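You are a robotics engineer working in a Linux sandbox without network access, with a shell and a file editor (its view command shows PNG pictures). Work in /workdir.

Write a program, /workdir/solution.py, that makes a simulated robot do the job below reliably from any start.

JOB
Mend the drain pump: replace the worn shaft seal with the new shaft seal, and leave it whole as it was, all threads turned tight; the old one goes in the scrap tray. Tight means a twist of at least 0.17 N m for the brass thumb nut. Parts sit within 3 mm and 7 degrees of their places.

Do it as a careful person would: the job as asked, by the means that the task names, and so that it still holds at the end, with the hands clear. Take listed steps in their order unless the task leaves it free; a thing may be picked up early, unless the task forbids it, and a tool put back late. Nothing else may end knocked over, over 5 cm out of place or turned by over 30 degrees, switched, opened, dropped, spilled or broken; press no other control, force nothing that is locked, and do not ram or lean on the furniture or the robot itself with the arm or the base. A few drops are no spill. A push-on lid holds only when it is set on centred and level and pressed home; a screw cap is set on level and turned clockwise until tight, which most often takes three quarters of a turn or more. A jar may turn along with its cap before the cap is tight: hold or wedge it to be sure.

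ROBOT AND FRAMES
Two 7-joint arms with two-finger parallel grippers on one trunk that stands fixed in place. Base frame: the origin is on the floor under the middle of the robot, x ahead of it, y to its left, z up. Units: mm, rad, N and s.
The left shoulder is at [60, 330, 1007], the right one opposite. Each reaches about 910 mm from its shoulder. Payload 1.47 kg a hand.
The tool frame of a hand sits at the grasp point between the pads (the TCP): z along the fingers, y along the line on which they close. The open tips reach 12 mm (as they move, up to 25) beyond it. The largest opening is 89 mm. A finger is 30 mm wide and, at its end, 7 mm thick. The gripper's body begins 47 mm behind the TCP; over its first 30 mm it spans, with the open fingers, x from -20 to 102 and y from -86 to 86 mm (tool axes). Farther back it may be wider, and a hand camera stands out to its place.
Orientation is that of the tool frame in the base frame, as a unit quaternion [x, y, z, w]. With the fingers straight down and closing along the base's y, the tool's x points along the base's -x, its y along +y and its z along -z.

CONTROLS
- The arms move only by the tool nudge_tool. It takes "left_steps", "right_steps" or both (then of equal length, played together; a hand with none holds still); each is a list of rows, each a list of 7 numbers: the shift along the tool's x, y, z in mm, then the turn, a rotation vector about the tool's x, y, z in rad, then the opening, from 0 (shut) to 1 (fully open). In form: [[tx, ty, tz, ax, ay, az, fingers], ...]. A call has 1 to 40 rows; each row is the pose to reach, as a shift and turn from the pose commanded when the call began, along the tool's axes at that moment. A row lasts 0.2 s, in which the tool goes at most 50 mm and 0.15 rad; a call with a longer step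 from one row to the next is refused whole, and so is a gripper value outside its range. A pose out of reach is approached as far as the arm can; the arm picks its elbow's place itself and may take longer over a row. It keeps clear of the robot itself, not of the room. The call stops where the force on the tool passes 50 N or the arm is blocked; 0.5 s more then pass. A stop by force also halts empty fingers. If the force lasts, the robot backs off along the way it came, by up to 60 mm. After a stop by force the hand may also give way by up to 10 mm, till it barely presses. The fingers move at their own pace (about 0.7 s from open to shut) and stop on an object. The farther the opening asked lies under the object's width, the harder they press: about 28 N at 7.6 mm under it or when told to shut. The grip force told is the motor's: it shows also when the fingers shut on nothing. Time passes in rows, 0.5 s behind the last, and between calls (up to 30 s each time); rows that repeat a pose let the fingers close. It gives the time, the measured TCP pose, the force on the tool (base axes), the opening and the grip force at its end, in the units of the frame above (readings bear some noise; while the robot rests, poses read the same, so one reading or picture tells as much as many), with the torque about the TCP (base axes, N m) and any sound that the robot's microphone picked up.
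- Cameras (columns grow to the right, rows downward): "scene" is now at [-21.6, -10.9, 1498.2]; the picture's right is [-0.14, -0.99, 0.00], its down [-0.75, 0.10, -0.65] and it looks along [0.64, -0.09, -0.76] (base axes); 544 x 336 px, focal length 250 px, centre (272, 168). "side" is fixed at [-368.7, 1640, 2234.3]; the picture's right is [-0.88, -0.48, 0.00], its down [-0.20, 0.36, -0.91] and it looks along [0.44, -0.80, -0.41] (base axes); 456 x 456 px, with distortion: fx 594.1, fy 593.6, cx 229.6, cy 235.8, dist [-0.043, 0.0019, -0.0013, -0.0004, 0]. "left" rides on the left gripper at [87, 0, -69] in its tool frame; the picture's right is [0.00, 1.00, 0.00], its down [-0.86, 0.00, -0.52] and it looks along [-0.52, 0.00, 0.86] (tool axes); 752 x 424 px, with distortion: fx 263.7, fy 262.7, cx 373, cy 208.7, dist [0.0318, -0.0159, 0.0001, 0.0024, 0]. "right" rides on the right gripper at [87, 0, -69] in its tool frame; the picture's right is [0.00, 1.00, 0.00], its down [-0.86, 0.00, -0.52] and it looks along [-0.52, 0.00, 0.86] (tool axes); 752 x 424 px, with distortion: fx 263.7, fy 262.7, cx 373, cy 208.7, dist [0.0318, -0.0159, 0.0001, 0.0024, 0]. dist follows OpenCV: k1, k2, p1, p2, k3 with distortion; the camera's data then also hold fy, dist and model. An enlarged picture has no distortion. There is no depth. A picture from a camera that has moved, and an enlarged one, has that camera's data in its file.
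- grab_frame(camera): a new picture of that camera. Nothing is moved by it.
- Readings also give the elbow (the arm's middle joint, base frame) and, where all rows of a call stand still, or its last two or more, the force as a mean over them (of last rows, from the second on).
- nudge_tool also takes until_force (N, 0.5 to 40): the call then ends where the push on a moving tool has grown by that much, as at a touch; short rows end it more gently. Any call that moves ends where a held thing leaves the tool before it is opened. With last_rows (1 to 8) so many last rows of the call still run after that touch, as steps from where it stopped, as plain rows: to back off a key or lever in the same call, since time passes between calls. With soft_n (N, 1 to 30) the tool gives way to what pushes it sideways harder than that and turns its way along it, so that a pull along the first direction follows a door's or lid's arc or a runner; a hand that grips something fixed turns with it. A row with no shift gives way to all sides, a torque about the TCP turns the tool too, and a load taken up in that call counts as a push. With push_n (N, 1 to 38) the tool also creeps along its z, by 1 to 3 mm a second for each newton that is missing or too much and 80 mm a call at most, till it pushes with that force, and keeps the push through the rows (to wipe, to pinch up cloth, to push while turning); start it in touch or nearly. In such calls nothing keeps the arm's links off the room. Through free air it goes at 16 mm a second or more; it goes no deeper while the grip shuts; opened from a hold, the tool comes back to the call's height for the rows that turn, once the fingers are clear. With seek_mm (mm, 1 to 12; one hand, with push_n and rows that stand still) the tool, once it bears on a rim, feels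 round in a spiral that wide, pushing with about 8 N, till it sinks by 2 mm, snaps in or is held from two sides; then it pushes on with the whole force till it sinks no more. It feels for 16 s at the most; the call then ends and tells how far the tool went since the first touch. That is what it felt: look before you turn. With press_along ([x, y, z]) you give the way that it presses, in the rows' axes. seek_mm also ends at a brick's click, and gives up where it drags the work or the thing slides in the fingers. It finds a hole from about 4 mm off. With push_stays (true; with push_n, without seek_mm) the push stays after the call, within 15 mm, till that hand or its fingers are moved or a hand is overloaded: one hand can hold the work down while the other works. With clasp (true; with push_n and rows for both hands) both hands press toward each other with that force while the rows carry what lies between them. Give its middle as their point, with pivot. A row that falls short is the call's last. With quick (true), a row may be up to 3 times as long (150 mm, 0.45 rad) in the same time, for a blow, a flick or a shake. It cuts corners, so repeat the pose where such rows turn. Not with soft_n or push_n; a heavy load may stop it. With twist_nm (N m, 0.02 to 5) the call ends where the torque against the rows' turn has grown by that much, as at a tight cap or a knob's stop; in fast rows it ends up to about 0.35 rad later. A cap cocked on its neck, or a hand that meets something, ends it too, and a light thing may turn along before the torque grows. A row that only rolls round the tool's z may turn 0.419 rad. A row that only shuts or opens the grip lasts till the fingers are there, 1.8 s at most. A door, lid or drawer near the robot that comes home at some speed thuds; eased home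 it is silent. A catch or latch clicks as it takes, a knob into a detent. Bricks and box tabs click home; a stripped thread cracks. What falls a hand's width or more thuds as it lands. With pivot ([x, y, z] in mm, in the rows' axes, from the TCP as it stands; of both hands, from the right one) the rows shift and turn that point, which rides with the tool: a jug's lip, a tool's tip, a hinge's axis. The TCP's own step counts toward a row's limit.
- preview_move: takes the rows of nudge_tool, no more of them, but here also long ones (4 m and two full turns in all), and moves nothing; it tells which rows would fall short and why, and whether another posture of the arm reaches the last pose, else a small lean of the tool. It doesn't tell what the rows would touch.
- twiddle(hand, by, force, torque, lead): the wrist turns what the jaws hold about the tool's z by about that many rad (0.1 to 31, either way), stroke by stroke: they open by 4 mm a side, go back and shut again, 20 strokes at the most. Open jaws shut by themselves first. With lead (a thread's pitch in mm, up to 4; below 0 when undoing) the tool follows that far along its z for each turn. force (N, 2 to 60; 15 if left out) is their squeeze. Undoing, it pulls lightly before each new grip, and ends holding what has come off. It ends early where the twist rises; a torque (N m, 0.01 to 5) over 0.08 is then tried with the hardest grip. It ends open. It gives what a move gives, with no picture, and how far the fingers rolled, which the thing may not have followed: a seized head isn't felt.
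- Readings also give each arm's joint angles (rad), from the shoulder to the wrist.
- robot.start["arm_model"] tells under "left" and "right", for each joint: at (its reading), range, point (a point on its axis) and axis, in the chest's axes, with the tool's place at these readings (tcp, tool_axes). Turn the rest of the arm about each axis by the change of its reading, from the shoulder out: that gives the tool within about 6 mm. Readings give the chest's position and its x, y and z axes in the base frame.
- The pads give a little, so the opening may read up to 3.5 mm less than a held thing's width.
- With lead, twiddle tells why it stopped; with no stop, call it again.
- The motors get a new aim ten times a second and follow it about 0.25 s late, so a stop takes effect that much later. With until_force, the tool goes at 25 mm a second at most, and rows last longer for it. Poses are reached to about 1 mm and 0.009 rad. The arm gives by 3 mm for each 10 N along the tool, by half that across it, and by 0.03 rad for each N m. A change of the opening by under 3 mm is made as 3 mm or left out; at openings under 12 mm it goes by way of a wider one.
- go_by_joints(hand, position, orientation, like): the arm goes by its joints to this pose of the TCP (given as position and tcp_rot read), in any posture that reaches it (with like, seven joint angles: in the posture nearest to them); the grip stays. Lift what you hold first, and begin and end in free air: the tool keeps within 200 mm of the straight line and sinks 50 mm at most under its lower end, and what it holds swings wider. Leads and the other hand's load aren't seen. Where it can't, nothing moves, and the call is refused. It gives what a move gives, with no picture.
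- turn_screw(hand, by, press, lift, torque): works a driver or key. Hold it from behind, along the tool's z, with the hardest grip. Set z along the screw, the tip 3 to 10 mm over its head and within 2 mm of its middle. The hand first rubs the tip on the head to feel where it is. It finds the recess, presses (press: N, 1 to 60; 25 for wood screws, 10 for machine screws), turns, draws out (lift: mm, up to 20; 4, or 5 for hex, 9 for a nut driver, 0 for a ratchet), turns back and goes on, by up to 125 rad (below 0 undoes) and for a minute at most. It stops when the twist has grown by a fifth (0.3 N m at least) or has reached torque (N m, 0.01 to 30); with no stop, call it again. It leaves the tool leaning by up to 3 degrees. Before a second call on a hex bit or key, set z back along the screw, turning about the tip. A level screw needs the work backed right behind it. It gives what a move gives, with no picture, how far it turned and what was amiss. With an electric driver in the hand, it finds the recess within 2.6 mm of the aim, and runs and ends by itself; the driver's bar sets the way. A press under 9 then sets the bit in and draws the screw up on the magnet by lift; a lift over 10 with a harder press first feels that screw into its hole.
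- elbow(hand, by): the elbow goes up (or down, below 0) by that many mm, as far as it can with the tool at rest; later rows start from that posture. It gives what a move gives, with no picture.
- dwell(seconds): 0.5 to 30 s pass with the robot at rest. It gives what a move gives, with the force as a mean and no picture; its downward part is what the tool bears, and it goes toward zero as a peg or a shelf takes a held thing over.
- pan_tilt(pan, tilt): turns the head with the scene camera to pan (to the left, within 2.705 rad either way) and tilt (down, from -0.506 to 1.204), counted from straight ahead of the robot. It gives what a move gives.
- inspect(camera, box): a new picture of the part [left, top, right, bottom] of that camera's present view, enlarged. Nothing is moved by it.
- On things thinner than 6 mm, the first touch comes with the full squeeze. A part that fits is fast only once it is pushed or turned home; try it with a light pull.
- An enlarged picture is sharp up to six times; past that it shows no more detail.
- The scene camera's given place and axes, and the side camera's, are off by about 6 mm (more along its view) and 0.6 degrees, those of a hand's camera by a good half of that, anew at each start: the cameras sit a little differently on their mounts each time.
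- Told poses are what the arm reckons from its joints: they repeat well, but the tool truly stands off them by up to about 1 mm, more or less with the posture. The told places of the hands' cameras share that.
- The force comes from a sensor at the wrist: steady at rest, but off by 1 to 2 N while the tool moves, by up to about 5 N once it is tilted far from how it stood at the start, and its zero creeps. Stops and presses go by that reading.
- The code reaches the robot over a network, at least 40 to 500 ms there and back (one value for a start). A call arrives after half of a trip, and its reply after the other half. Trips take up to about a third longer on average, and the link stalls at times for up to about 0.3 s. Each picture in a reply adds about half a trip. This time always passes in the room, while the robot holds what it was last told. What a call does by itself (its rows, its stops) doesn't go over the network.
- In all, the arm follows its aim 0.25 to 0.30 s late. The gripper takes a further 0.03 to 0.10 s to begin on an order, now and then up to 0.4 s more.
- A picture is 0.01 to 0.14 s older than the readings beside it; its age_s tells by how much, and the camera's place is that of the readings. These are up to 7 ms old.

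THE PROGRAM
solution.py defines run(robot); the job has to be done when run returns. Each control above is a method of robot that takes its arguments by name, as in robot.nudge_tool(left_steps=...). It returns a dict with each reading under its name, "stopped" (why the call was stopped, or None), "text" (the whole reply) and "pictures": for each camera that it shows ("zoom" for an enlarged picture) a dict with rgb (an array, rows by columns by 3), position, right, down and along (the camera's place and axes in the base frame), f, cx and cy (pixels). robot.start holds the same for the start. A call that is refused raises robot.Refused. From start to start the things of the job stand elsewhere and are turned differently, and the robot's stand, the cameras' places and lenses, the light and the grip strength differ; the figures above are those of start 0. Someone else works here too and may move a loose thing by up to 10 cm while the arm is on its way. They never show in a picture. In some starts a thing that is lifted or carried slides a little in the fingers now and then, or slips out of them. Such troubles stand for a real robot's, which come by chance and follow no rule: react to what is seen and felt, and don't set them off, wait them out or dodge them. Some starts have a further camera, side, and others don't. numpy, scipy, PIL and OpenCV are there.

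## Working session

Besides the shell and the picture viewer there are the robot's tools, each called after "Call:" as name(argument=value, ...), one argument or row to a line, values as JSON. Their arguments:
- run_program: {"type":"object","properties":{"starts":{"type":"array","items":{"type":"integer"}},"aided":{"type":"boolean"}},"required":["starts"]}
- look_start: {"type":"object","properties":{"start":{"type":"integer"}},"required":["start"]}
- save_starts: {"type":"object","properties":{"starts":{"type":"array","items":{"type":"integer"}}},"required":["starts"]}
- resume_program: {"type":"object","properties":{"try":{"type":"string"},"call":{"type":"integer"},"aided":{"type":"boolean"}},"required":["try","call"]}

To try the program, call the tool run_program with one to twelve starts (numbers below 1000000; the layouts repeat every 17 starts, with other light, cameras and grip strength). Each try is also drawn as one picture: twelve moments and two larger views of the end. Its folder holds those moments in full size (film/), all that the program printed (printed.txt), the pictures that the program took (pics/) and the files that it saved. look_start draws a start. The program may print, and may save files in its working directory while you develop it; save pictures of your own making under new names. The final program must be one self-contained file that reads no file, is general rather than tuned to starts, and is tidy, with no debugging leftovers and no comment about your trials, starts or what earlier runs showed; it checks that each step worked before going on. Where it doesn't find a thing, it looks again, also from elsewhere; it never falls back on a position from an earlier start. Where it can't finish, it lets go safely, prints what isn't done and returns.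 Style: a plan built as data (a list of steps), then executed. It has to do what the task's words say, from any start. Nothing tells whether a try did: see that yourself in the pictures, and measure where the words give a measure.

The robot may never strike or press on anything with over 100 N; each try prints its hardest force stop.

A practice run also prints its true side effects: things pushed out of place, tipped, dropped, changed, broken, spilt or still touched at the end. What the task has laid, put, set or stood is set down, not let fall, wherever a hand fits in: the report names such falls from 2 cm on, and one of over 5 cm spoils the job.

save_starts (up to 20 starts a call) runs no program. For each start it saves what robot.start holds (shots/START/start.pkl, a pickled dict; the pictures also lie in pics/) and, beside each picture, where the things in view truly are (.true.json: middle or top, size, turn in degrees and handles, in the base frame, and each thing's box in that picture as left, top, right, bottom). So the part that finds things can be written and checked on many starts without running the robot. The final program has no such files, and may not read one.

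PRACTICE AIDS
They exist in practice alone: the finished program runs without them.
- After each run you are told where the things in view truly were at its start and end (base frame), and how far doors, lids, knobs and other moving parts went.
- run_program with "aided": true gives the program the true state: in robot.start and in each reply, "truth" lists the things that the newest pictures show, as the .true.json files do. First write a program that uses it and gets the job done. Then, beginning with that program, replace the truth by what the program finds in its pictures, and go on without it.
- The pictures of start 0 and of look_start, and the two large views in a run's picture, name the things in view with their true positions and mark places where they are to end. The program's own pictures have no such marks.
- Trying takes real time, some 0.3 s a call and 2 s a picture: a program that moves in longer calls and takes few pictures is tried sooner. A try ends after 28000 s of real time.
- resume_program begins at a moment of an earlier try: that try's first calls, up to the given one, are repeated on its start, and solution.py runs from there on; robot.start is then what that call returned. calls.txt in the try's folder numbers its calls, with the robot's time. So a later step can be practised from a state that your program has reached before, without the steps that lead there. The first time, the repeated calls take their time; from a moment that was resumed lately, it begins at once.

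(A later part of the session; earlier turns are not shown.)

```bash
cd /workdir && cat src/e_job.py
```

```text
# ---------------------------------------------------------------- the job

BENCH_HEIGHTS = range(695, 790, 15)
FIRST_LOOKS = [(640, 60), (640, 220), (620, -100), (500, 60)]
SWEEP = [(-20, -170), (-140, -190), (-140, -20), (-20, 170), (-140, 190),
         (10, -310), (-150, -330), (10, 310), (-150, 330), (60, 0)]
PARKING = {"left nut": (-175, 135), "right nut": (-175, 195), "far nut": (-175, 255), "cover": (30, 255),
           "cap": (-80, 270), "impeller": (-110, 205), "back plate": (-40, 140)}
HAND_OVER_X = -135
CLEARANCE = 10.0
TILTS = (0, 5, 10, 15, 20, 25)
# Tilt of the hand and half of its stroke on a nut: the farther off the nut, the shorter the stroke.
STROKES = [(0, ROLL_LIMIT), (10, 65), (12, 58), (15, 50), (15, 42), (20, 42), (20, 32), (25, 28)]
LIGHT_PULL, HARD_PULL, HOLD_DOWN = 12.0, 29.0, 26.0
SEATED_TWIST, LEAST_TWIST, FULL_TWIST = 0.15, 0.2, 0.27   # N m
TIGHTENING_STEP = 12.0


class Job:
    def __init__(self, robot):
        self.robot = robot
        self.pump = self.tray = None
        self.fitted = set(KINDS) - {"new seal"}
        self.loose = {}        # where parts stand on the board
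        self.last_seen = {}    # where to begin a search for each part
        self.pinned = False    # whether the right hand holds the pump down
        latest = dict(robot.start)
        self.left, self.right = (Arm(robot, side, latest, self.last_seen) for side in ("left", "right"))

    @property
    def board(self):
        return self.pump.foot[2]

    @property
    def home_yaw(self):
        return self.pump.yaw + 180

    def seat_of(self, name):
        return Place(self.pump.point(*STUDS.get(name, (0, 0)), KINDS[name].seat), self.pump.yaw)

    def known_parts(self, without):
        places = {**{name: self.seat_of(name) for name in self.fitted}, **self.loose}
        return [(KINDS[name], place) for name, place in places.items() if name != without]

    # ---- getting about

    def clear_height(self, kind=None):
        """The TCP's height at which the hand, holding a kind of part, passes over the pump."""
        top = STUD_TOP if kind is KINDS["cover"] else PUMP_TOP
        return self.board + top + 37 + (kind.tips if kind else 0)

    def rise(self, arm):
        if self.pump and arm.position[2] < self.clear_height() - 3:
            arm.reaches(self.within_reach(arm, at_height(arm.aim, self.clear_height()), arm.aim_rotation, 1))
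            if arm.position[2] < self.clear_height() - 10:
                raise Trouble(f"the {arm.side} hand cannot rise")

    def make_way(self, arm):
        """Gets the other arm out of the way, unless it is holding the pump."""
        if arm is self.right:
            self.unpin()
            self.rest(self.left)
        elif not self.pinned:
            self.rest(self.right)

    @staticmethod
    def within_reach(arm, position, rotation, margin=10):
        while arm.spare_reach(position, rotation) < margin and gap(position, arm.shoulder) > 300:
            position = position + 2 * heading(arm.outward(position))
        return position

    @staticmethod
    def resting_place(arm):
        return arm.shoulder + [370, 60 * np.sign(arm.shoulder[1]), 30]

    def rest(self, arm):
        place = self.resting_place(arm)
        if np.linalg.norm(arm.position - place) > 20:
            self.rise(arm)
            if not arm.reaches(place, arm.outward(place), 0) or arm.contorted:
                self.straighten(arm)

    def straighten(self, arm):
        """Gives an arm, at its resting place, the posture in which it reaches far and rolls either way."""
        place = self.resting_place(arm)
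        if self.pump:
            arm.reaches(place)
        arm.repose(place, arm.outward(place), 0, POSTURES[arm.side])

    def hover(self, arm, position, yaw, tilt, jaws=None):
        """Takes an empty hand over the top of everything to above a position."""
        self.rise(arm)
        self.make_way(arm)
        position = at_height(position, max(position[2], self.clear_height() if self.pump else 0))
        if not arm.reaches(position, yaw, tilt, jaws) or arm.contorted:
            self.straighten(arm)
            arm.travel(position, yaw, tilt, jaws)

    def bulk(self, without=None):
        """The blocks of all that stands on the board, as rows of x, y, yaw, half sizes, radius and top."""
        things = [(self.pump, PUMP_BLOCKS)] + ([(self.tray, TRAY_BLOCKS)] if self.tray else [])
        things += [(place, kind.blocks) for kind, place in self.known_parts(without)]
        return np.array([[*place.point(x, y)[:2], place.yaw, *size, place.foot[2] + top]
                         for place, blocks in things for x, y, *size, top in blocks])

    def headroom(self, arm, foot, yaw, bulk):
        """The lowest height of its foot at which the held part, and the hand, pass over a point."""
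        kind = arm.load.kind
        hand = facing(yaw, arm.tilt).apply(hand_shape(kind.width) - arm.load.foot)
        points = np.vstack([np.zeros(3), hand])
        over = distances(foot + points, bulk) < np.array([kind.radius + 6] + [12] * len(hand))[:, None]
        return CLEARANCE + np.max((bulk[:, -1] - points[:, 2:])[over], initial=self.board)

    def carry(self, arm, foot, yaw):
        """Takes the held part straight to above a point, no higher than it has to be on each stretch."""
        start, turn, bulk = arm.carried.foot, arm.turn_to(yaw, foot), self.bulk()
        shares = np.linspace(0, 1, int(max(gap(start, foot), abs(turn)) / 5) + 2)
        way = [(start + s * (foot - start), arm.yaw + s * turn) for s in shares]
        needs = np.array([self.headroom(arm, *pose, bulk) for pose in way])
        needs = np.minimum(np.maximum.accumulate(needs), np.maximum.accumulate(needs[::-1])[::-1])
        heights = np.maximum(needs[:-1], needs[1:])
        levels = np.digitize(heights - self.board, (20, 45))
        heights = [heights[levels == level].max() for level in levels]
        first = 0
        for height, stretch in groupby(heights):
            last = first + len(list(stretch))
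            for point, point_yaw in (way[first], way[last]):
                arm.travel(at_height(point, height) - facing(point_yaw, arm.tilt).apply(arm.load.foot), point_yaw)
            first = last

    def room_at(self, arm, kind, tcp, rotation, bulk):
        """How far the hand, open for a kind of part, keeps off other things; below 0 if out of reach."""
        if min(arm.spare_reach(p, rotation) for p in (tcp, at_height(tcp, self.clear_height(kind)))) < 8:
            return -1.0
        points = tcp + rotation.apply(hand_shape(kind.opening))
        return float(np.maximum(distances(points, bulk), points[:, 2:] - bulk[:, -1]).min())

    def room(self, arm, kind, foot, yaw, tilt, bulk):
        """The same for a hand that is round an upright part."""
        return self.room_at(arm, kind, tips_at(foot + kind.tips * UP, yaw, tilt, kind.width), facing(yaw, tilt), bulk)

    def stance(self, arm, name, place, least_tilt=0, most_tilt=25):
        """The best yaw and tilt to take or leave a part with, or None."""
        kind, bulk = KINDS[name], self.bulk(name)
        usual = place.yaw + 180 if kind.period else self.home_yaw if arm is self.left else arm.outward(place.foot)
        turns = range(-180, 180, 90 if kind.period == 90 else 15)
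        turn_cost = 1 / 3 if name == "back plate" else 1 / 30   # the plate ends turned as it is taken
        options = []
        for tilt in [t for t in {least_tilt, *TILTS} if least_tilt <= t <= max(most_tilt, least_tilt)]:
            for turn in turns:
                if abs(wrap(usual + turn - arm.outward(place.foot))) < 135:
                    room = self.room(arm, kind, place.foot, usual + turn, tilt, bulk)
                    if room > 2:
                        options.append((abs(turn) * turn_cost + tilt / 4 + max(0, 12 - room), usual + turn, tilt))
        return min(options)[1:] if options else None

    def free_spot(self, arm, name, stances):
        """The free place on the board nearest to where a part is meant to wait, and the first yaw
        of the first list of stances, each a yaw and a tilt, that all suit the hand there."""
        kind, bulk = KINDS[name], self.bulk(name)
        x0, x1, y0, y1 = np.add(BOARD, np.array([1, -1, 1, -1]) * (kind.radius + 12))
        steps = np.arange(-300, 301, 10)
        users = (self.left,) if name in PARKING else (self.left, self.right)
        wanted = PARKING.get(name, (HAND_OVER_X, -self.pump.foot[1]))
        options = []
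        for x, y in np.add(wanted, list(product(steps, steps))):
            if x0 <= x <= x1 and y0 <= y <= y1:
                foot = self.pump.point(x, y)
                free = distances(foot[None], bulk).min() - kind.radius
                if free > 7:
                    options.append((gap((x, y), wanted) + 8 * max(0, 20 - free), foot))
        for (_, foot), poses in product(sorted(options, key=lambda option: option[0]), stances):
            if (not self.in_tray(foot) and all(self.room(arm, kind, foot, *pose, bulk) > 6 for pose in poses)
                    and all(self.stance(user, name, Place(foot, self.pump.yaw), 0, 0 if user is self.left else 10)
                            for user in users)):
                return foot, poses[0][0]
        raise Trouble(f"there is no room for the {name}")

    def in_tray(self, point):
        return self.tray is not None and all(
            np.abs(spun(-self.tray.yaw).apply(point - self.tray.foot)[:2]) < np.array(TRAY_SIZE) / 2 - 8)

    # ---- looking

    def look_over(self, arm, middle):
        """A wide picture from high above a point of the board."""
        yaw = arm.outward(middle)
        position = self.within_reach(arm, middle + 100 * heading(yaw) + 235 * UP, facing(yaw, 25))
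        self.hover(arm, position, yaw, 25, 0)
        return arm.grab()

    def look_at(self, arm, foot, radius, height, jaws=None):
        """An enlarged picture from just above a thing."""
        yaw = self.home_yaw if arm is self.left else arm.outward(foot)
        back = np.clip(80 - radius, 15, 55) * heading(yaw)
        position = at_height(foot + back, max(self.clear_height(), foot[2] + height + 70))
        tilt = 0 if arm.spare_reach(position, facing(yaw)) > 5 else 15
        self.hover(arm, self.within_reach(arm, position, facing(yaw, tilt), 5), yaw, tilt, jaws)
        return arm.zoom(foot, radius + 18, height)

    def sweep(self, first=None):
        """Points all over the board, beginning round a given one, each with the arm that looks at it."""
        middles = [self.pump.point(x, y) for x, y in SWEEP]
        if first is not None:
            middles = [at_height(first, self.board)] + sorted(middles, key=lambda m: gap(m, first))
        return [(self.right if middle[1] < self.pump.foot[1] - 60 else self.left, middle) for middle in middles]

    def locate_pump(self):
        """Measures the pump anew: it is not fixed to the board."""
        outline = WHOLE_PUMP if self.fitted >= {"cover", *STUDS} else OPEN_PUMP
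        close = True
        for _ in range(5):
            if close:
                view = self.look_at(self.left, self.pump.foot, 95, PUMP_TOP, FULL_OPENING)
            else:
                self.unpin()
                view = self.look_over(self.left, self.pump.foot)
            guess = search(view, OPEN_PUMP, self.pump.foot, 120, self.pump.yaw + np.arange(-42, 43, 3))[0]
            place, share = fit(view, outline, guess, turns=True)
            settled, close = close and gap(place.foot, self.pump.foot) < 12, share > 0.2
            if close:
                self.pump = place
                if settled:
                    return
        raise Trouble("the pump is not to be seen")

    def locate_tray(self):
        for arm, middle in self.sweep(self.tray and self.tray.foot):
            place, share = spot_tray(self.look_over(arm, middle), middle, 260)
            if share > 0.85:
                self.tray = place
                return
        raise Trouble("the scrap tray is not to be seen")

    def handy(self, point):
        """The left arm, unless a point is far from it and nearer to the right one."""
        return self.left if gap(point, self.left.shoulder) < max(720, gap(point, self.right.shoulder)) else self.right

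    def confirm(self, name, arm=None):
        """Measures a loose part anew; forgets its place if it no longer stands there."""
        if name in self.loose:
            kind, expected = KINDS[name], self.loose[name]
            if arm is None or gap(expected.foot, arm.shoulder) > 790:
                arm = self.handy(expected.foot)
            view = self.look_at(arm, expected.foot, kind.radius, kind.height, kind.opening)
            self.loose[name], share = spot_upright(view, kind, expected)
            self.last_seen[name] = expected.foot
            if share < 0.45:
                del self.loose[name]
        return name in self.loose

    def could_be(self, name, point):
        """Whether the middle of a stray part can be at a point."""
        girth, off = KINDS[name].girth, gap(point, self.pump.foot)
        low = -15 if off > 70 else NUT.seat if "cover" in self.fitted else FLANGE_TOP - 5
        high = 15 + girth if off > 60 + girth else PUMP_TOP + 30
        return (low < point[2] - self.board < high and 300 < gap(point, self.handy(point).shoulder) < 830
                and all(np.linalg.norm(point - place.point(z=kind.height / 2)) > 11
                        for kind, place in self.known_parts(name)))

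    def examine(self, name, point):
        """How a part lies near a point, from two close pictures; None if it is not there."""
        kind, arm, views = KINDS[name], self.handy(point), []
        for yaw in arm.outward(point) + np.array([-45, 45]):
            position = at_height(point + 30 * heading(yaw), max(self.clear_height(), point[2] + 85))
            self.hover(arm, self.within_reach(arm, position, facing(yaw)), yaw, 0, FULL_OPENING)
            views.append(arm.zoom(point - kind.radius * UP, kind.radius + 22, 2 * kind.radius))
        fits = [spot_pose(views, kind, middle) for middle in [point, *sightings(views, kind, point)[:1]]]
        pose, share = max(fits, key=lambda f: f[1] * self.could_be(name, f[0].middle))
        sound = self.could_be(name, pose.middle) and kind.underside(pose) > self.board - 15
        return pose if sound and share > (0.6 if kind.small else 0.45) else None

    def seek(self, name):
        """Searches the bench for a part, with pairs of wide pictures; gives how it lies."""
        self.unpin()
        tried = []
        for arm, middle in self.sweep(self.last_seen.get(name)):
            aside = 55 * heading(arm.outward(middle) + 90)
            views = [self.look_over(arm, middle + side * aside) for side in (-1, 1)]
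            for point in sightings(views, KINDS[name], middle):
                if (gap(point, middle) < 240 and self.could_be(name, point)
                        and all(np.linalg.norm(point - other) > 6 for other in tried)):
                    tried.append(point)
                    pose = self.examine(name, point)
                    if pose:
                        self.last_seen[name] = pose.middle
                        return pose
        raise Missing(f"the {name} is not to be seen")

    def find(self, name, arm=None):
        """Where exactly a loose part stands. One that has strayed is sought, and stood up if need be."""
        kind = KINDS[name]
        for _ in range(7):
            if self.confirm(name, arm):
                return self.loose[name]
            pose = self.seek(name)
            foot = kind.along(pose, 0)
            place = Place(at_height(foot, self.board), self.pump.yaw)
            if (pose.lean < (28 if kind.small else 6) and abs(foot[2] - self.board) < 5 and not self.in_tray(foot)
                    and any(self.stance(user, name, place) for user in (self.left, self.right))):
                self.loose[name] = place
            else:
                self.stand_up(name, pose)
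        raise Trouble(f"the {name} cannot be stood on the board")

    def sits_true(self, arm):
        """Whether the part still sits in the fingers as it was taken."""
        kind, place = arm.load.kind, arm.carried
        seen, share = spot_upright(arm.zoom(place.foot, kind.radius + 8, kind.height), kind, place)
        turned = abs(wrap(seen.yaw - place.yaw, kind.period)) if kind.period else 0
        return share > 0.3 and gap(seen.foot, place.foot) < 1.8 and turned < 2
```

```bash
cd /workdir && cat src/b_kit.py
```

```text
# ---------------------------------------------------------------- the kit
# An outline is an array of edge points: x, y, z from the thing's foot, the
# outward normal, and 1 where the edge shows only on the side facing the camera.

def ring(radius, z, middle=(0, 0), near_side=False):
    count = int(np.clip(3 * radius, 16, 72))
    return np.array([[*(heading(a) * radius + [*middle, z]), *heading(a), near_side]
                     for a in np.linspace(0, 360, count, endpoint=False)])


def spokes(angles, offset, span, z, count):
    """Straight edges that lie offset from the axis, one facing each of the angles."""
    return np.array([[*(heading(a) * offset + heading(a + 90) * t + z * UP), *heading(a), False]
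                     for a in angles for t in np.linspace(*span, count)])


def outline_of(*edges):
    return np.vstack(edges)


# Colour tests; each channel is given as a share of the same channel of the board's wood.

def is_yellow(r, g, b):
    return g > 0.75 * r + 0.3 * b


def is_brassy(r, g, b):
    return is_yellow(r, g, b) | ((b < 0.82 * r) & (g > 0.8 * r)) | (g > 1.12)


def is_red(r, g, b):
    return g < 0.72 * r


def is_brown(r, g, b):
    return (g > 0.6 * r) & (g < 0.91 * r) & (b < r)


def is_pale(r, g, b):
    return (b > 1.2 * r) & (b < 1.67 * r) & (g > 0.5)


def is_white_or_blue(r, g, b):
    return (b > 1.2 * r) & ((b > 1.35) | (b > 2.9 * r))


def is_dark(r, g, b):
    return (r < 0.5) & (b > 1.2 * r) & (b < 2 * r)


def block(radius, top, middle=(0, 0), half=(0, 0)):
    """Room that a thing takes up to a height: all within radius of a rectangle, or of a point."""
    return (*middle, *half, radius, top)


@dataclass
class Kind:
    outline: np.ndarray   # its edges when upright
    tubes: list           # its round shape, as a stack of (bore radius, radius, from, to)
    colour: object
    radius: float         # of all of it
    seat: float           # height of its foot above the board when in the pump
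    mouth: float          # the same where it is caught if offered off-centre
    width: float          # between the jaws
    opening: float        # to come down round it
    tips: float           # height of the finger tips above its foot when gripped upright
    waist: float          # height on its axis at which it is gripped when it lies anyhow
    period: float = 0.0   # turn after which it fits again; 0 if it is round
    straddle: float = 0.0  # a push fit is pressed home by the finger tips at this opening
    extras: tuple = ()    # blocks that stand out from its round shape

    @property
    def height(self):
        return self.tubes[-1][3]

    @property
    def girth(self):
        return max(tube[1] for tube in self.tubes)

    @property
    def slack(self):
        """How far it can slide down in the fingers and still be held."""
        return self.height - self.tips

    @property
    def small(self):
        return self.girth < 20

    @property
    def blocks(self):
        return [block(radius, top) for _, radius, _, top in self.tubes] + list(self.extras)

    def along(self, pose, height):
        return pose.middle + (height - self.height / 2) * pose.axis

    def underside(self, pose):
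        """The height of its lowest point."""
        sine = np.linalg.norm(pose.axis[:2])
        return min(self.along(pose, z)[2] - radius * sine for _, radius, *ends in self.tubes for z in ends)


SQUARE = (0, 90, 180, 270)
VANES = range(0, 360, 45)
STUDS = {"left nut": (-23.0, 50.0), "right nut": (-23.0, -50.0), "far nut": (55.0, 0.0)}
BASE_TOP, FLANGE_TOP, STUD_TOP, PUMP_TOP = 8.0, 48.0, 104.0, 114.0
PITCH = 1.0
TRAY_FLOOR, TRAY_RIM, TRAY_SIZE = 4.0, 24.0, (120.0, 100.0)
BOARD = (-215.0, 125.0, -330.0, 330.0)   # its x and y limits round the pump

SEAL = outline_of(ring(13, 16), ring(5.75, 16), ring(12.3, 0, near_side=True))
NUT = Kind(outline_of(ring(12.15, 16), ring(3.25, 16)), [(4.25, 7.5, 0, 5), (3, 12.3, 5, 16)], is_brassy,
           radius=12.5, seat=92, mouth=STUD_TOP, width=24.6, opening=34, tips=2.5, waist=10.5)
KINDS = {
    **dict.fromkeys(STUDS, NUT),
    "cover": Kind(outline_of(ring(46, 38), ring(17, 60), ring(12.9, 60),
                             *[ring(r, 38, stud) for stud in STUDS.values() for r in (3.5, 7.9)]),
                  [(12.9, 46, 0, 38), (12.9, 17, 38, 60)], is_pale,
                  radius=78, seat=54, mouth=STUD_TOP, width=34, opening=50, tips=42.5, waist=47, period=360,
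                  extras=(block(4, 34, (-50, -25), (20, 8)), *[block(9, 38, stud) for stud in STUDS.values()])),
    "cap": Kind(outline_of(ring(8.85, 13), ring(8.3, 0, near_side=True)),
                [(4.5, 8.8, 0, 10), (0, 8.8, 10, 13)], is_red,
                radius=9, seat=88, mouth=98, width=18, opening=32, tips=1.8, waist=6.5, straddle=6),
    "impeller": Kind(outline_of(ring(28, 2.5), ring(11, 20), spokes(SQUARE, 4.2, (-3, 3), 20, 4),
                                spokes(VANES, 1.2, (15, 26), 14, 4), spokes(VANES, 1.2, (-15, -26), 14, 4)),
                     [(4.3, 28, 0, 3), (4.3, 11, 3, 20)], is_yellow,
                     radius=28, seat=68, mouth=97.8, width=55.8, opening=70, tips=2, waist=3,
                     period=90, straddle=12, extras=(block(28, 15),)),
    "back plate": Kind(outline_of(ring(46, 6), ring(21, 20), ring(5.8, 20), ring(46, 0, near_side=True)),
                       [(14, 46, 0, 6), (5.8, 21, 6, 20)], is_dark,
                       radius=46, seat=48, mouth=79, width=42, opening=57, tips=9, waist=13),
    **{name: Kind(SEAL, [(5.75, 12.9, 0, 12), (5.75, 13, 12, 16)], colour,
                  radius=13, seat=48, mouth=98, width=25.7, opening=42, tips=7, waist=8, straddle=16)
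       for name, colour in (("worn seal", is_brown), ("new seal", is_white_or_blue))},
}

MOTOR = outline_of(spokes(SQUARE, 78, (-72, 72), BASE_TOP, 24), ring(65.3, FLANGE_TOP))
OPEN_PUMP = outline_of(MOTOR, *[ring(2.2, STUD_TOP, stud) for stud in STUDS.values()])
PUMP_DRUM = outline_of(ring(46, 92), ring(17, PUMP_TOP), ring(12.9, PUMP_TOP))
WHOLE_PUMP = outline_of(MOTOR, PUMP_DRUM, *[ring(r, 108, stud) for stud in STUDS.values() for r in (3.25, 12.15)])

PUMP_BLOCKS = [block(1, BASE_TOP, half=(78, 78)), block(66, FLANGE_TOP), block(7, 98),
               *[block(6, STUD_TOP, stud) for stud in STUDS.values()]]
TRAY_BLOCKS = [*[block(4, TRAY_RIM, (0, y), (58, 0)) for y in (-48, 48)],
               *[block(4, TRAY_RIM, (x, 0), (0, 48)) for x in (-58, 58)]]


def distances(points, bulk):
    """The level distance from each point to each of the placed blocks."""
    x, y, yaw, half_x, half_y, radius, _ = bulk.T
    own = (points[:, :1] - x + 1j * (points[:, 1:2] - y)) * np.exp(-1j * np.radians(yaw))
    return np.hypot(np.maximum(abs(own.real) - half_x, 0), np.maximum(abs(own.imag) - half_y, 0)) - radius
```

```bash
cd /workdir && cat src/c_see.py
```

```text
# ---------------------------------------------------------------- seeing

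LENS = np.array([0.0, -38.3, -104.2])   # a hand camera's place from the TCP, in its own axes


class View:
    """A picture with its camera. A hand camera is placed from its hand's TCP and mounting error."""

    def __init__(self, picture, tcp=None, mount=np.zeros(6)):
        self.picture, self.tcp = picture, tcp
        self.rgb = np.asarray(picture["rgb"], np.float32)
        self.origin, self.axes = self.camera(mount)
        r, g, b = np.moveaxis(self.rgb, 2, 0)
        tan = self.rgb[(r > 1.35 * b) & (g > 0.7 * r) & (r > 90)]
        self.wood = np.median(tan, axis=0) if len(tan) else np.array([210.0, 170.0, 120.0])

    def camera(self, mount):
        axes = np.array([self.picture[k] for k in ("right", "down", "along")], float)
        if self.tcp is None:
            return np.array(self.picture["position"], float), axes
        twist = Rotation.from_rotvec(mount[3:] @ axes, degrees=True)
        return self.tcp + (LENS + mount[:3]) @ axes, twist.apply(axes)

    def pixels(self, points):
        c = (points - self.origin) @ self.axes.T
        depth = np.maximum(c[..., 2], 1.0)
        x, y = np.clip(c[..., 0] / depth, -2, 2), np.clip(c[..., 1] / depth, -2, 2)
        k1, k2, p1, p2, k3 = self.picture.get("dist", np.zeros(5))
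        r2 = x * x + y * y
        radial = 1 + r2 * (k1 + r2 * (k2 + r2 * k3))
        u = x * radial + 2 * p1 * x * y + p2 * (r2 + 2 * x * x)
        v = y * radial + p1 * (r2 + 2 * y * y) + 2 * p2 * x * y
        f = self.picture["f"]
        return u * f + self.picture["cx"], v * self.picture.get("fy", f) + self.picture["cy"]

    def ray(self, u, v):
        f = self.picture["f"]
        matrix = np.array([[f, 0, self.picture["cx"]], [0, self.picture.get("fy", f), self.picture["cy"]], [0, 0, 1]])
        x, y = cv2.undistortPoints(np.array([[[u, v]]], float), matrix,
                                   np.array(self.picture.get("dist", np.zeros(5)), float))[0, 0]
        return unit(np.array([x, y, 1]) @ self.axes)

    def colours(self, points):
        """The colour seen at each point of a 2-D array of points; NaN outside."""
        u, v = self.pixels(points)
        return cv2.remap(self.rgb, (u - 0.5).astype(np.float32), (v - 0.5).astype(np.float32),
                         cv2.INTER_LINEAR, borderValue=(np.nan,) * 3)

    def plan(self, middle, half, step):
        """The level square round middle as if seen from above, indexed [x, y]."""
        ticks = np.arange(-half, half + 1) * step
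        x, y = np.meshgrid(ticks, ticks, indexing="ij")
        return self.colours(np.dstack([x, y, np.zeros_like(x)]) + middle)


def posed(outline, place, view):
    """The points and normals of an outline that the camera can see at a place."""
    points = place.foot + spun(place.yaw).apply(outline[:, :3])
    normals = spun(place.yaw).apply(outline[:, 3:6])
    facing = np.sum((view.origin - points) * normals, axis=1) > 15
    seen = facing | (outline[:, 6] == 0)
    return points[seen], normals[seen]


def edges_near(view, points, normals, reach, tangents=None):
    """For each point, how far along its normal the picture's edge lies, and how clear it is."""
    ticks = np.linspace(-reach, reach, 17)
    line = points[:, None] + ticks[:, None] * normals[:, None]
    across = (np.cross(UP, normals) if tangents is None else tangents)[:, None]
    profile = np.mean([view.colours(line + s * across) for s in (-0.5, 0, 0.5)], axis=0)
    slope = np.linalg.norm(np.gradient(profile, ticks, axis=1), axis=2)
    slope[np.isnan(slope).any(axis=1)] = 0
    k = 1 + np.argmax((slope * np.exp(-(ticks / reach) ** 2))[:, 1:-1], axis=1)
    before, peak, after = (slope[np.arange(len(k)), k + i] for i in (-1, 0, 1))
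    shift = np.clip(0.5 * (after - before) / np.maximum(2 * peak - before - after, 1e-6), -1, 1)
    clear = (peak >= before) & (peak >= after)
    return ticks[k] + shift * reach / 8, clear * peak ** 2 / (peak ** 2 + 12.0 ** 2)


def best_change(design, offsets, clarity, reach, damping):
    """The change of place that explains most edge offsets, and which of them it explains."""
    change = np.zeros(design.shape[1])
    for _ in range(5):
        weighted = design.T * clarity / (1 + ((offsets - design @ change) / (reach / 4)) ** 2)
        change = np.linalg.solve(weighted @ design + damping * np.eye(len(change)), weighted @ offsets)
    return change, clarity * (np.abs(offsets - design @ change) < 0.7)


def fit(view, outline, place, turns=False, rises=False):
    """Settle an outline on the picture's edges; gives the place and the share that fits."""
    for reach in (4.0, 4.0, 3.0) * rises + (3.0, 2.0, 1.5, 1.2):
        points, normals = posed(outline, place, view)
        offsets, clarity = edges_near(view, points, normals, reach)
        rays = points - view.origin
        parallax = -np.sum(rays * normals, axis=1) / rays[:, 2]
        lever = np.cross(points - place.foot, normals)[:, 2] * np.radians(1)
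        design = np.column_stack([normals[:, :2], parallax * rises, lever * turns])
        change, matches = best_change(design, offsets, clarity, reach, 0.003)
        place = Place(place.foot + change[:3], place.yaw + change[3])
    return place, float(matches.mean())


def search(view, outline, near, radius, yaws, count=1):
    """The places within radius of near where the outline meets most edges, best first."""
    step = 0.5 if radius <= 15 else 1.0 if radius <= 200 else 2.0
    inner = int(radius / step)
    margin = int(np.linalg.norm(outline[:, :2], axis=1).max() / step) + 2
    size = 2 * inner + 1
    strength = {}
    for z in np.unique(outline[:, 2]):
        plan = cv2.GaussianBlur(view.plan(near + z * UP, inner + margin, step), (5, 5), 0.7 / min(step, 1))
        gx, gy = (np.nan_to_num(g) for g in np.gradient(plan, step, axis=(0, 1)))
        xx, xy, yy = (np.einsum("ijk,ijk->ij", a, b) for a, b in ((gx, gx), (gx, gy), (gy, gy)))
        slopes = [np.sqrt(np.abs(c * c * xx + 2 * c * s * xy + s * s * yy))
                  for c, s, _ in (heading(22.5 * i).tolist() for i in range(8))]
        slopes = [s / (s + 10) for s in slopes]
        strength[z] = [slopes[i] - 0.7 * slopes[i - 4] for i in range(8)]
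    best, best_yaw = np.full((size, size), -1.0), np.zeros((size, size))
    for yaw in yaws:
        points, normals = posed(outline, Place(near, yaw), view)
        score = np.zeros((size, size), np.float32)
        for point, normal in zip(points - near, normals):
            i, j = np.round(point[:2] / step).astype(int) + margin
            level = min(strength, key=lambda z: abs(z - point[2]))
            score += strength[level][round(bearing(normal) / 22.5) % 8][i:i + size, j:j + size]
        score /= len(points)
        best_yaw[score > best] = yaw
        best = np.maximum(best, score)
    places = []
    for _ in range(count):
        i, j = np.unravel_index(np.argmax(best), best.shape)
        places.append(Place(near + np.array([i - inner, j - inner, 0]) * step, best_yaw[i, j]))
        cv2.circle(best, (int(j), int(i)), int(8 / step), -1.0, -1)
    return places


def spot_upright(view, kind, near):
    """An upright part close to a place in a picture, and the share of it that fits."""
    yaws = near.yaw + np.arange(-kind.period / 2, kind.period / 2, 1.5) if kind.period else [near.yaw]
    return fit(view, kind.outline, search(view, kind.outline, near.foot, 14, yaws)[0], kind.period > 0)


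def patches(view, kind, near):
    """Rays to the patches of a picture that have a kind's colour and about its size."""
    size = kind.girth * view.picture["f"] / max((near - view.origin) @ view.axes[2], 100)
    smooth = cv2.GaussianBlur(view.rgb, (0, 0), min(size / 12, 2))
    around = cv2.medianBlur(view.rgb.astype(np.uint8), min(2 * int(3 * size) + 1, 255))
    stands_out = (np.abs(smooth - around).max(axis=2) > 18) | (not kind.small)
    mask = kind.colour(*np.moveaxis(smooth / view.wood, 2, 0)) & stands_out
    disc = cv2.getStructuringElement(cv2.MORPH_ELLIPSE, (2 * int(size / 8) + 1,) * 2)
    mask = cv2.morphologyEx(cv2.morphologyEx(mask.astype(np.uint8), cv2.MORPH_CLOSE, disc), cv2.MORPH_OPEN, disc)
    rays = []
    for contour in cv2.findContours(mask, cv2.RETR_EXTERNAL, cv2.CHAIN_APPROX_SIMPLE)[0]:
        moments = cv2.moments(cv2.convexHull(contour))
        if moments["m00"] > 0.3 * size ** 2 and 0.45 < cv2.minEnclosingCircle(contour)[1] / size < 2.2:
            rays.append(view.ray(moments["m10"] / moments["m00"] + 0.5, moments["m01"] / moments["m00"] + 0.5))
    return rays


def sightings(views, kind, near):
    """The points at which two pictures both show such a patch, the nearest first."""
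    first, second = views
    points = []
    for p, q in product(patches(first, kind, near), patches(second, kind, near)):
        s, t = np.linalg.lstsq(np.column_stack([p, -q]), second.origin - first.origin, rcond=None)[0]
        a, b = first.origin + s * p, second.origin + t * q
        if np.linalg.norm(a - b) < 4 + 0.4 * kind.girth:
            points.append((a + b) / 2)
    return sorted(points, key=lambda point: np.linalg.norm(point - near))


def visible_edges(kind, pose, eye):
    """Points on the edges of a part that can be seen from eye, and the edges' directions."""
    foot, tubes = kind.along(pose, 0), np.array(kind.tubes, float)
    side = unit(np.cross(pose.axis, eye - foot))
    front = np.cross(side, pose.axis)
    points, tangents = [], []
    rims = [rim for tube in kind.tubes for rim in product(tube[:2], tube[2:])]
    for r, z in (rim for rim in rims if rims.count(rim) == 1):
        angles = np.linspace(0, 2 * np.pi, int(min(3 * r, 48)), endpoint=False)[:, None]
        points.append(z * pose.axis + r * (np.cos(angles) * front + np.sin(angles) * side))
        tangents.append(np.cos(angles) * side - np.sin(angles) * front)
    for _, radius, low, high in tubes:
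        cosine = radius / max((eye - foot) @ front, radius)
        levels = np.arange(low + 1, high, max(2, (high - low) / 8))[:, None]
        for sine in np.sqrt(1 - cosine ** 2) * np.array([-1, 1]):
            points.append(levels * pose.axis + radius * (cosine * front + sine * side))
            tangents.append(np.tile(pose.axis, (len(levels), 1)))
    points, tangents = np.vstack(points), np.vstack(tangents)
    sight = points[:, None] + np.geomspace(0.6, 2.2 * kind.girth, 14)[:, None] * unit(eye - foot - points)[:, None]
    z = (sight @ pose.axis)[..., None]
    r = np.linalg.norm(sight - z * pose.axis, axis=2, keepdims=True)
    inside = (r > tubes[:, 0] + 0.1) & (r < tubes[:, 1] - 0.1) & (z >= tubes[:, 2]) & (z <= tubes[:, 3])
    seen = ~inside.any(axis=(1, 2))
    return foot + points[seen], tangents[seen]


def fit_pose(views, kind, pose, reaches):
    """Settle a part, lying any way, on the edges of several pictures; gives its pose and the matches."""
    for reach in reaches:
        terms = []
        for view in views:
            points, tangents = visible_edges(kind, pose, view.origin)
            normals = unit(np.cross(tangents, view.origin - points))
            design = np.hstack([normals, np.cross(points - pose.middle, normals) / kind.girth])
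            terms.append((design, *edges_near(view, points, normals, reach, tangents)))
        change, matches = best_change(*map(np.concatenate, zip(*terms)), reach, 0.05)
        pose = Pose(pose.middle + change[:3], Rotation.from_rotvec(change[3:] / kind.girth).apply(pose.axis))
    return pose, matches


def spot_pose(views, kind, middle):
    """The pose near a point that explains most edges, and the share of it that fits."""
    def best(poses, reaches, kept):
        fits = [fit_pose(views, kind, pose, reaches) for pose in poses]
        return sorted(fits, key=lambda f: -np.sum(f[1] - 0.45))[:kept]

    wide = (kind.girth / 13) ** 0.7 * np.array([5, 4, 3])
    count, scatter = (80, 0) if kind.small else (240, 0.4 * kind.girth)
    axes = [np.sqrt(1 - z * z) * heading(137.5 * i) + z * UP for i, z in enumerate(np.linspace(-1, 1, count))]
    poses = [Pose(middle + scatter * axes[37 * i % count], axis) for i, axis in enumerate(axes)]
    poses = [pose for pose, _ in best(poses, wide, 12)]
    poses += [Pose(pose.middle + shift * pose.axis, -pose.axis) for pose in poses[:5] for shift in (-5, 0, 5)]
    pose, matches = best(poses, (wide[2], wide[2], 2, 2, 1.5, 1.2), 1)[0]
    return pose, float(matches.mean())


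def spot_pump(view, middle, heights):
    """The whole pump in a wide picture, trying the board at several heights."""
    fits = []
    for z in heights:
        for drum in search(view, PUMP_DRUM, at_height(middle, z), 260, [0.0], 2):
            if fit(view, PUMP_DRUM, drum, rises=True)[1] > 0.35:
                guess = search(view, WHOLE_PUMP, drum.foot, 16, np.arange(-180, 180, 4))[0]
                fits.append(fit(view, WHOLE_PUMP, guess, turns=True, rises=True))
    return max(fits, key=lambda f: f[1], default=(None, 0.0))


def spot_tray(view, near, radius):
    """The red tray's place, and the share of it that shows."""
    plan = cv2.GaussianBlur(view.plan(near + 0.75 * TRAY_RIM * UP, radius, 1.0), (5, 5), 1.0)
    red = (plan[..., 0] > 1.7 * plan[..., 1] + 5).astype(np.uint8)
    blobs = cv2.findContours(red, cv2.RETR_EXTERNAL, cv2.CHAIN_APPROX_SIMPLE)[0]
    if not blobs:
        return None, 0.0
    blob = max(blobs, key=cv2.contourArea)
    corners = cv2.boxPoints(cv2.minAreaRect(blob))[:, ::-1] - radius
    long_side = max(corners[1] - corners[0], corners[2] - corners[1], key=np.linalg.norm)
    place = Place(near + [*corners.mean(axis=0), 0], bearing(long_side))
    return place, cv2.contourArea(cv2.convexHull(blob)) / np.prod(TRAY_SIZE)


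def calibrate(views, place):
    """The camera's mounting error and the pump's place that reconcile views from several sides."""
    mount = np.zeros(6)
    places = [fit(v, WHOLE_PUMP, search(v, WHOLE_PUMP, place.foot, 20, [place.yaw])[0], True, True)[0]
              for v in views]
    for reach in (2.0, 2.0, 1.5, 1.2):
        edges = []
        for view, seen_at in zip(views, places):
            points, normals = posed(WHOLE_PUMP, seen_at, view)
            offsets, clarity = edges_near(view, points, normals, reach)
            rays = (points + offsets[:, None] * normals - view.origin) @ view.axes.T
            back = spun(-seen_at.yaw)
            edges.append((view, rays, back.apply(points - seen_at.foot), back.apply(normals), clarity))

        def misfit(x, scale):
            foot, misses = at_height(x[6:8], place.foot[2]), [x[:3] / 20, x[3:6] / 0.8]
            for view, rays, own, normals, clarity in edges:
                origin, axes = view.camera(x[:6])
                rays, points = rays @ axes, foot + spun(x[8]).apply(own)
                hits = origin + rays * ((points[:, 2] - origin[2]) / rays[:, 2])[:, None]
                miss = clarity * np.sum((hits - points) * spun(x[8]).apply(normals), axis=1)
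                misses.append(np.sign(miss) * scale * np.sqrt(np.log1p((miss / scale) ** 2)))
            return np.concatenate(misses)

        x = np.concatenate([mount, place.foot[:2], [place.yaw]])
        for scale in (1.5, 0.3):
            x = least_squares(misfit, x, args=[scale]).x
        mount, place = x[:6], Place(at_height(x[6:8], place.foot[2]), x[8])
        views = [View(v.picture, v.tcp, mount) for v in views]
        places = [place] * len(views)
    return mount, place, min(fit(v, WHOLE_PUMP, place)[1] for v in views)
```

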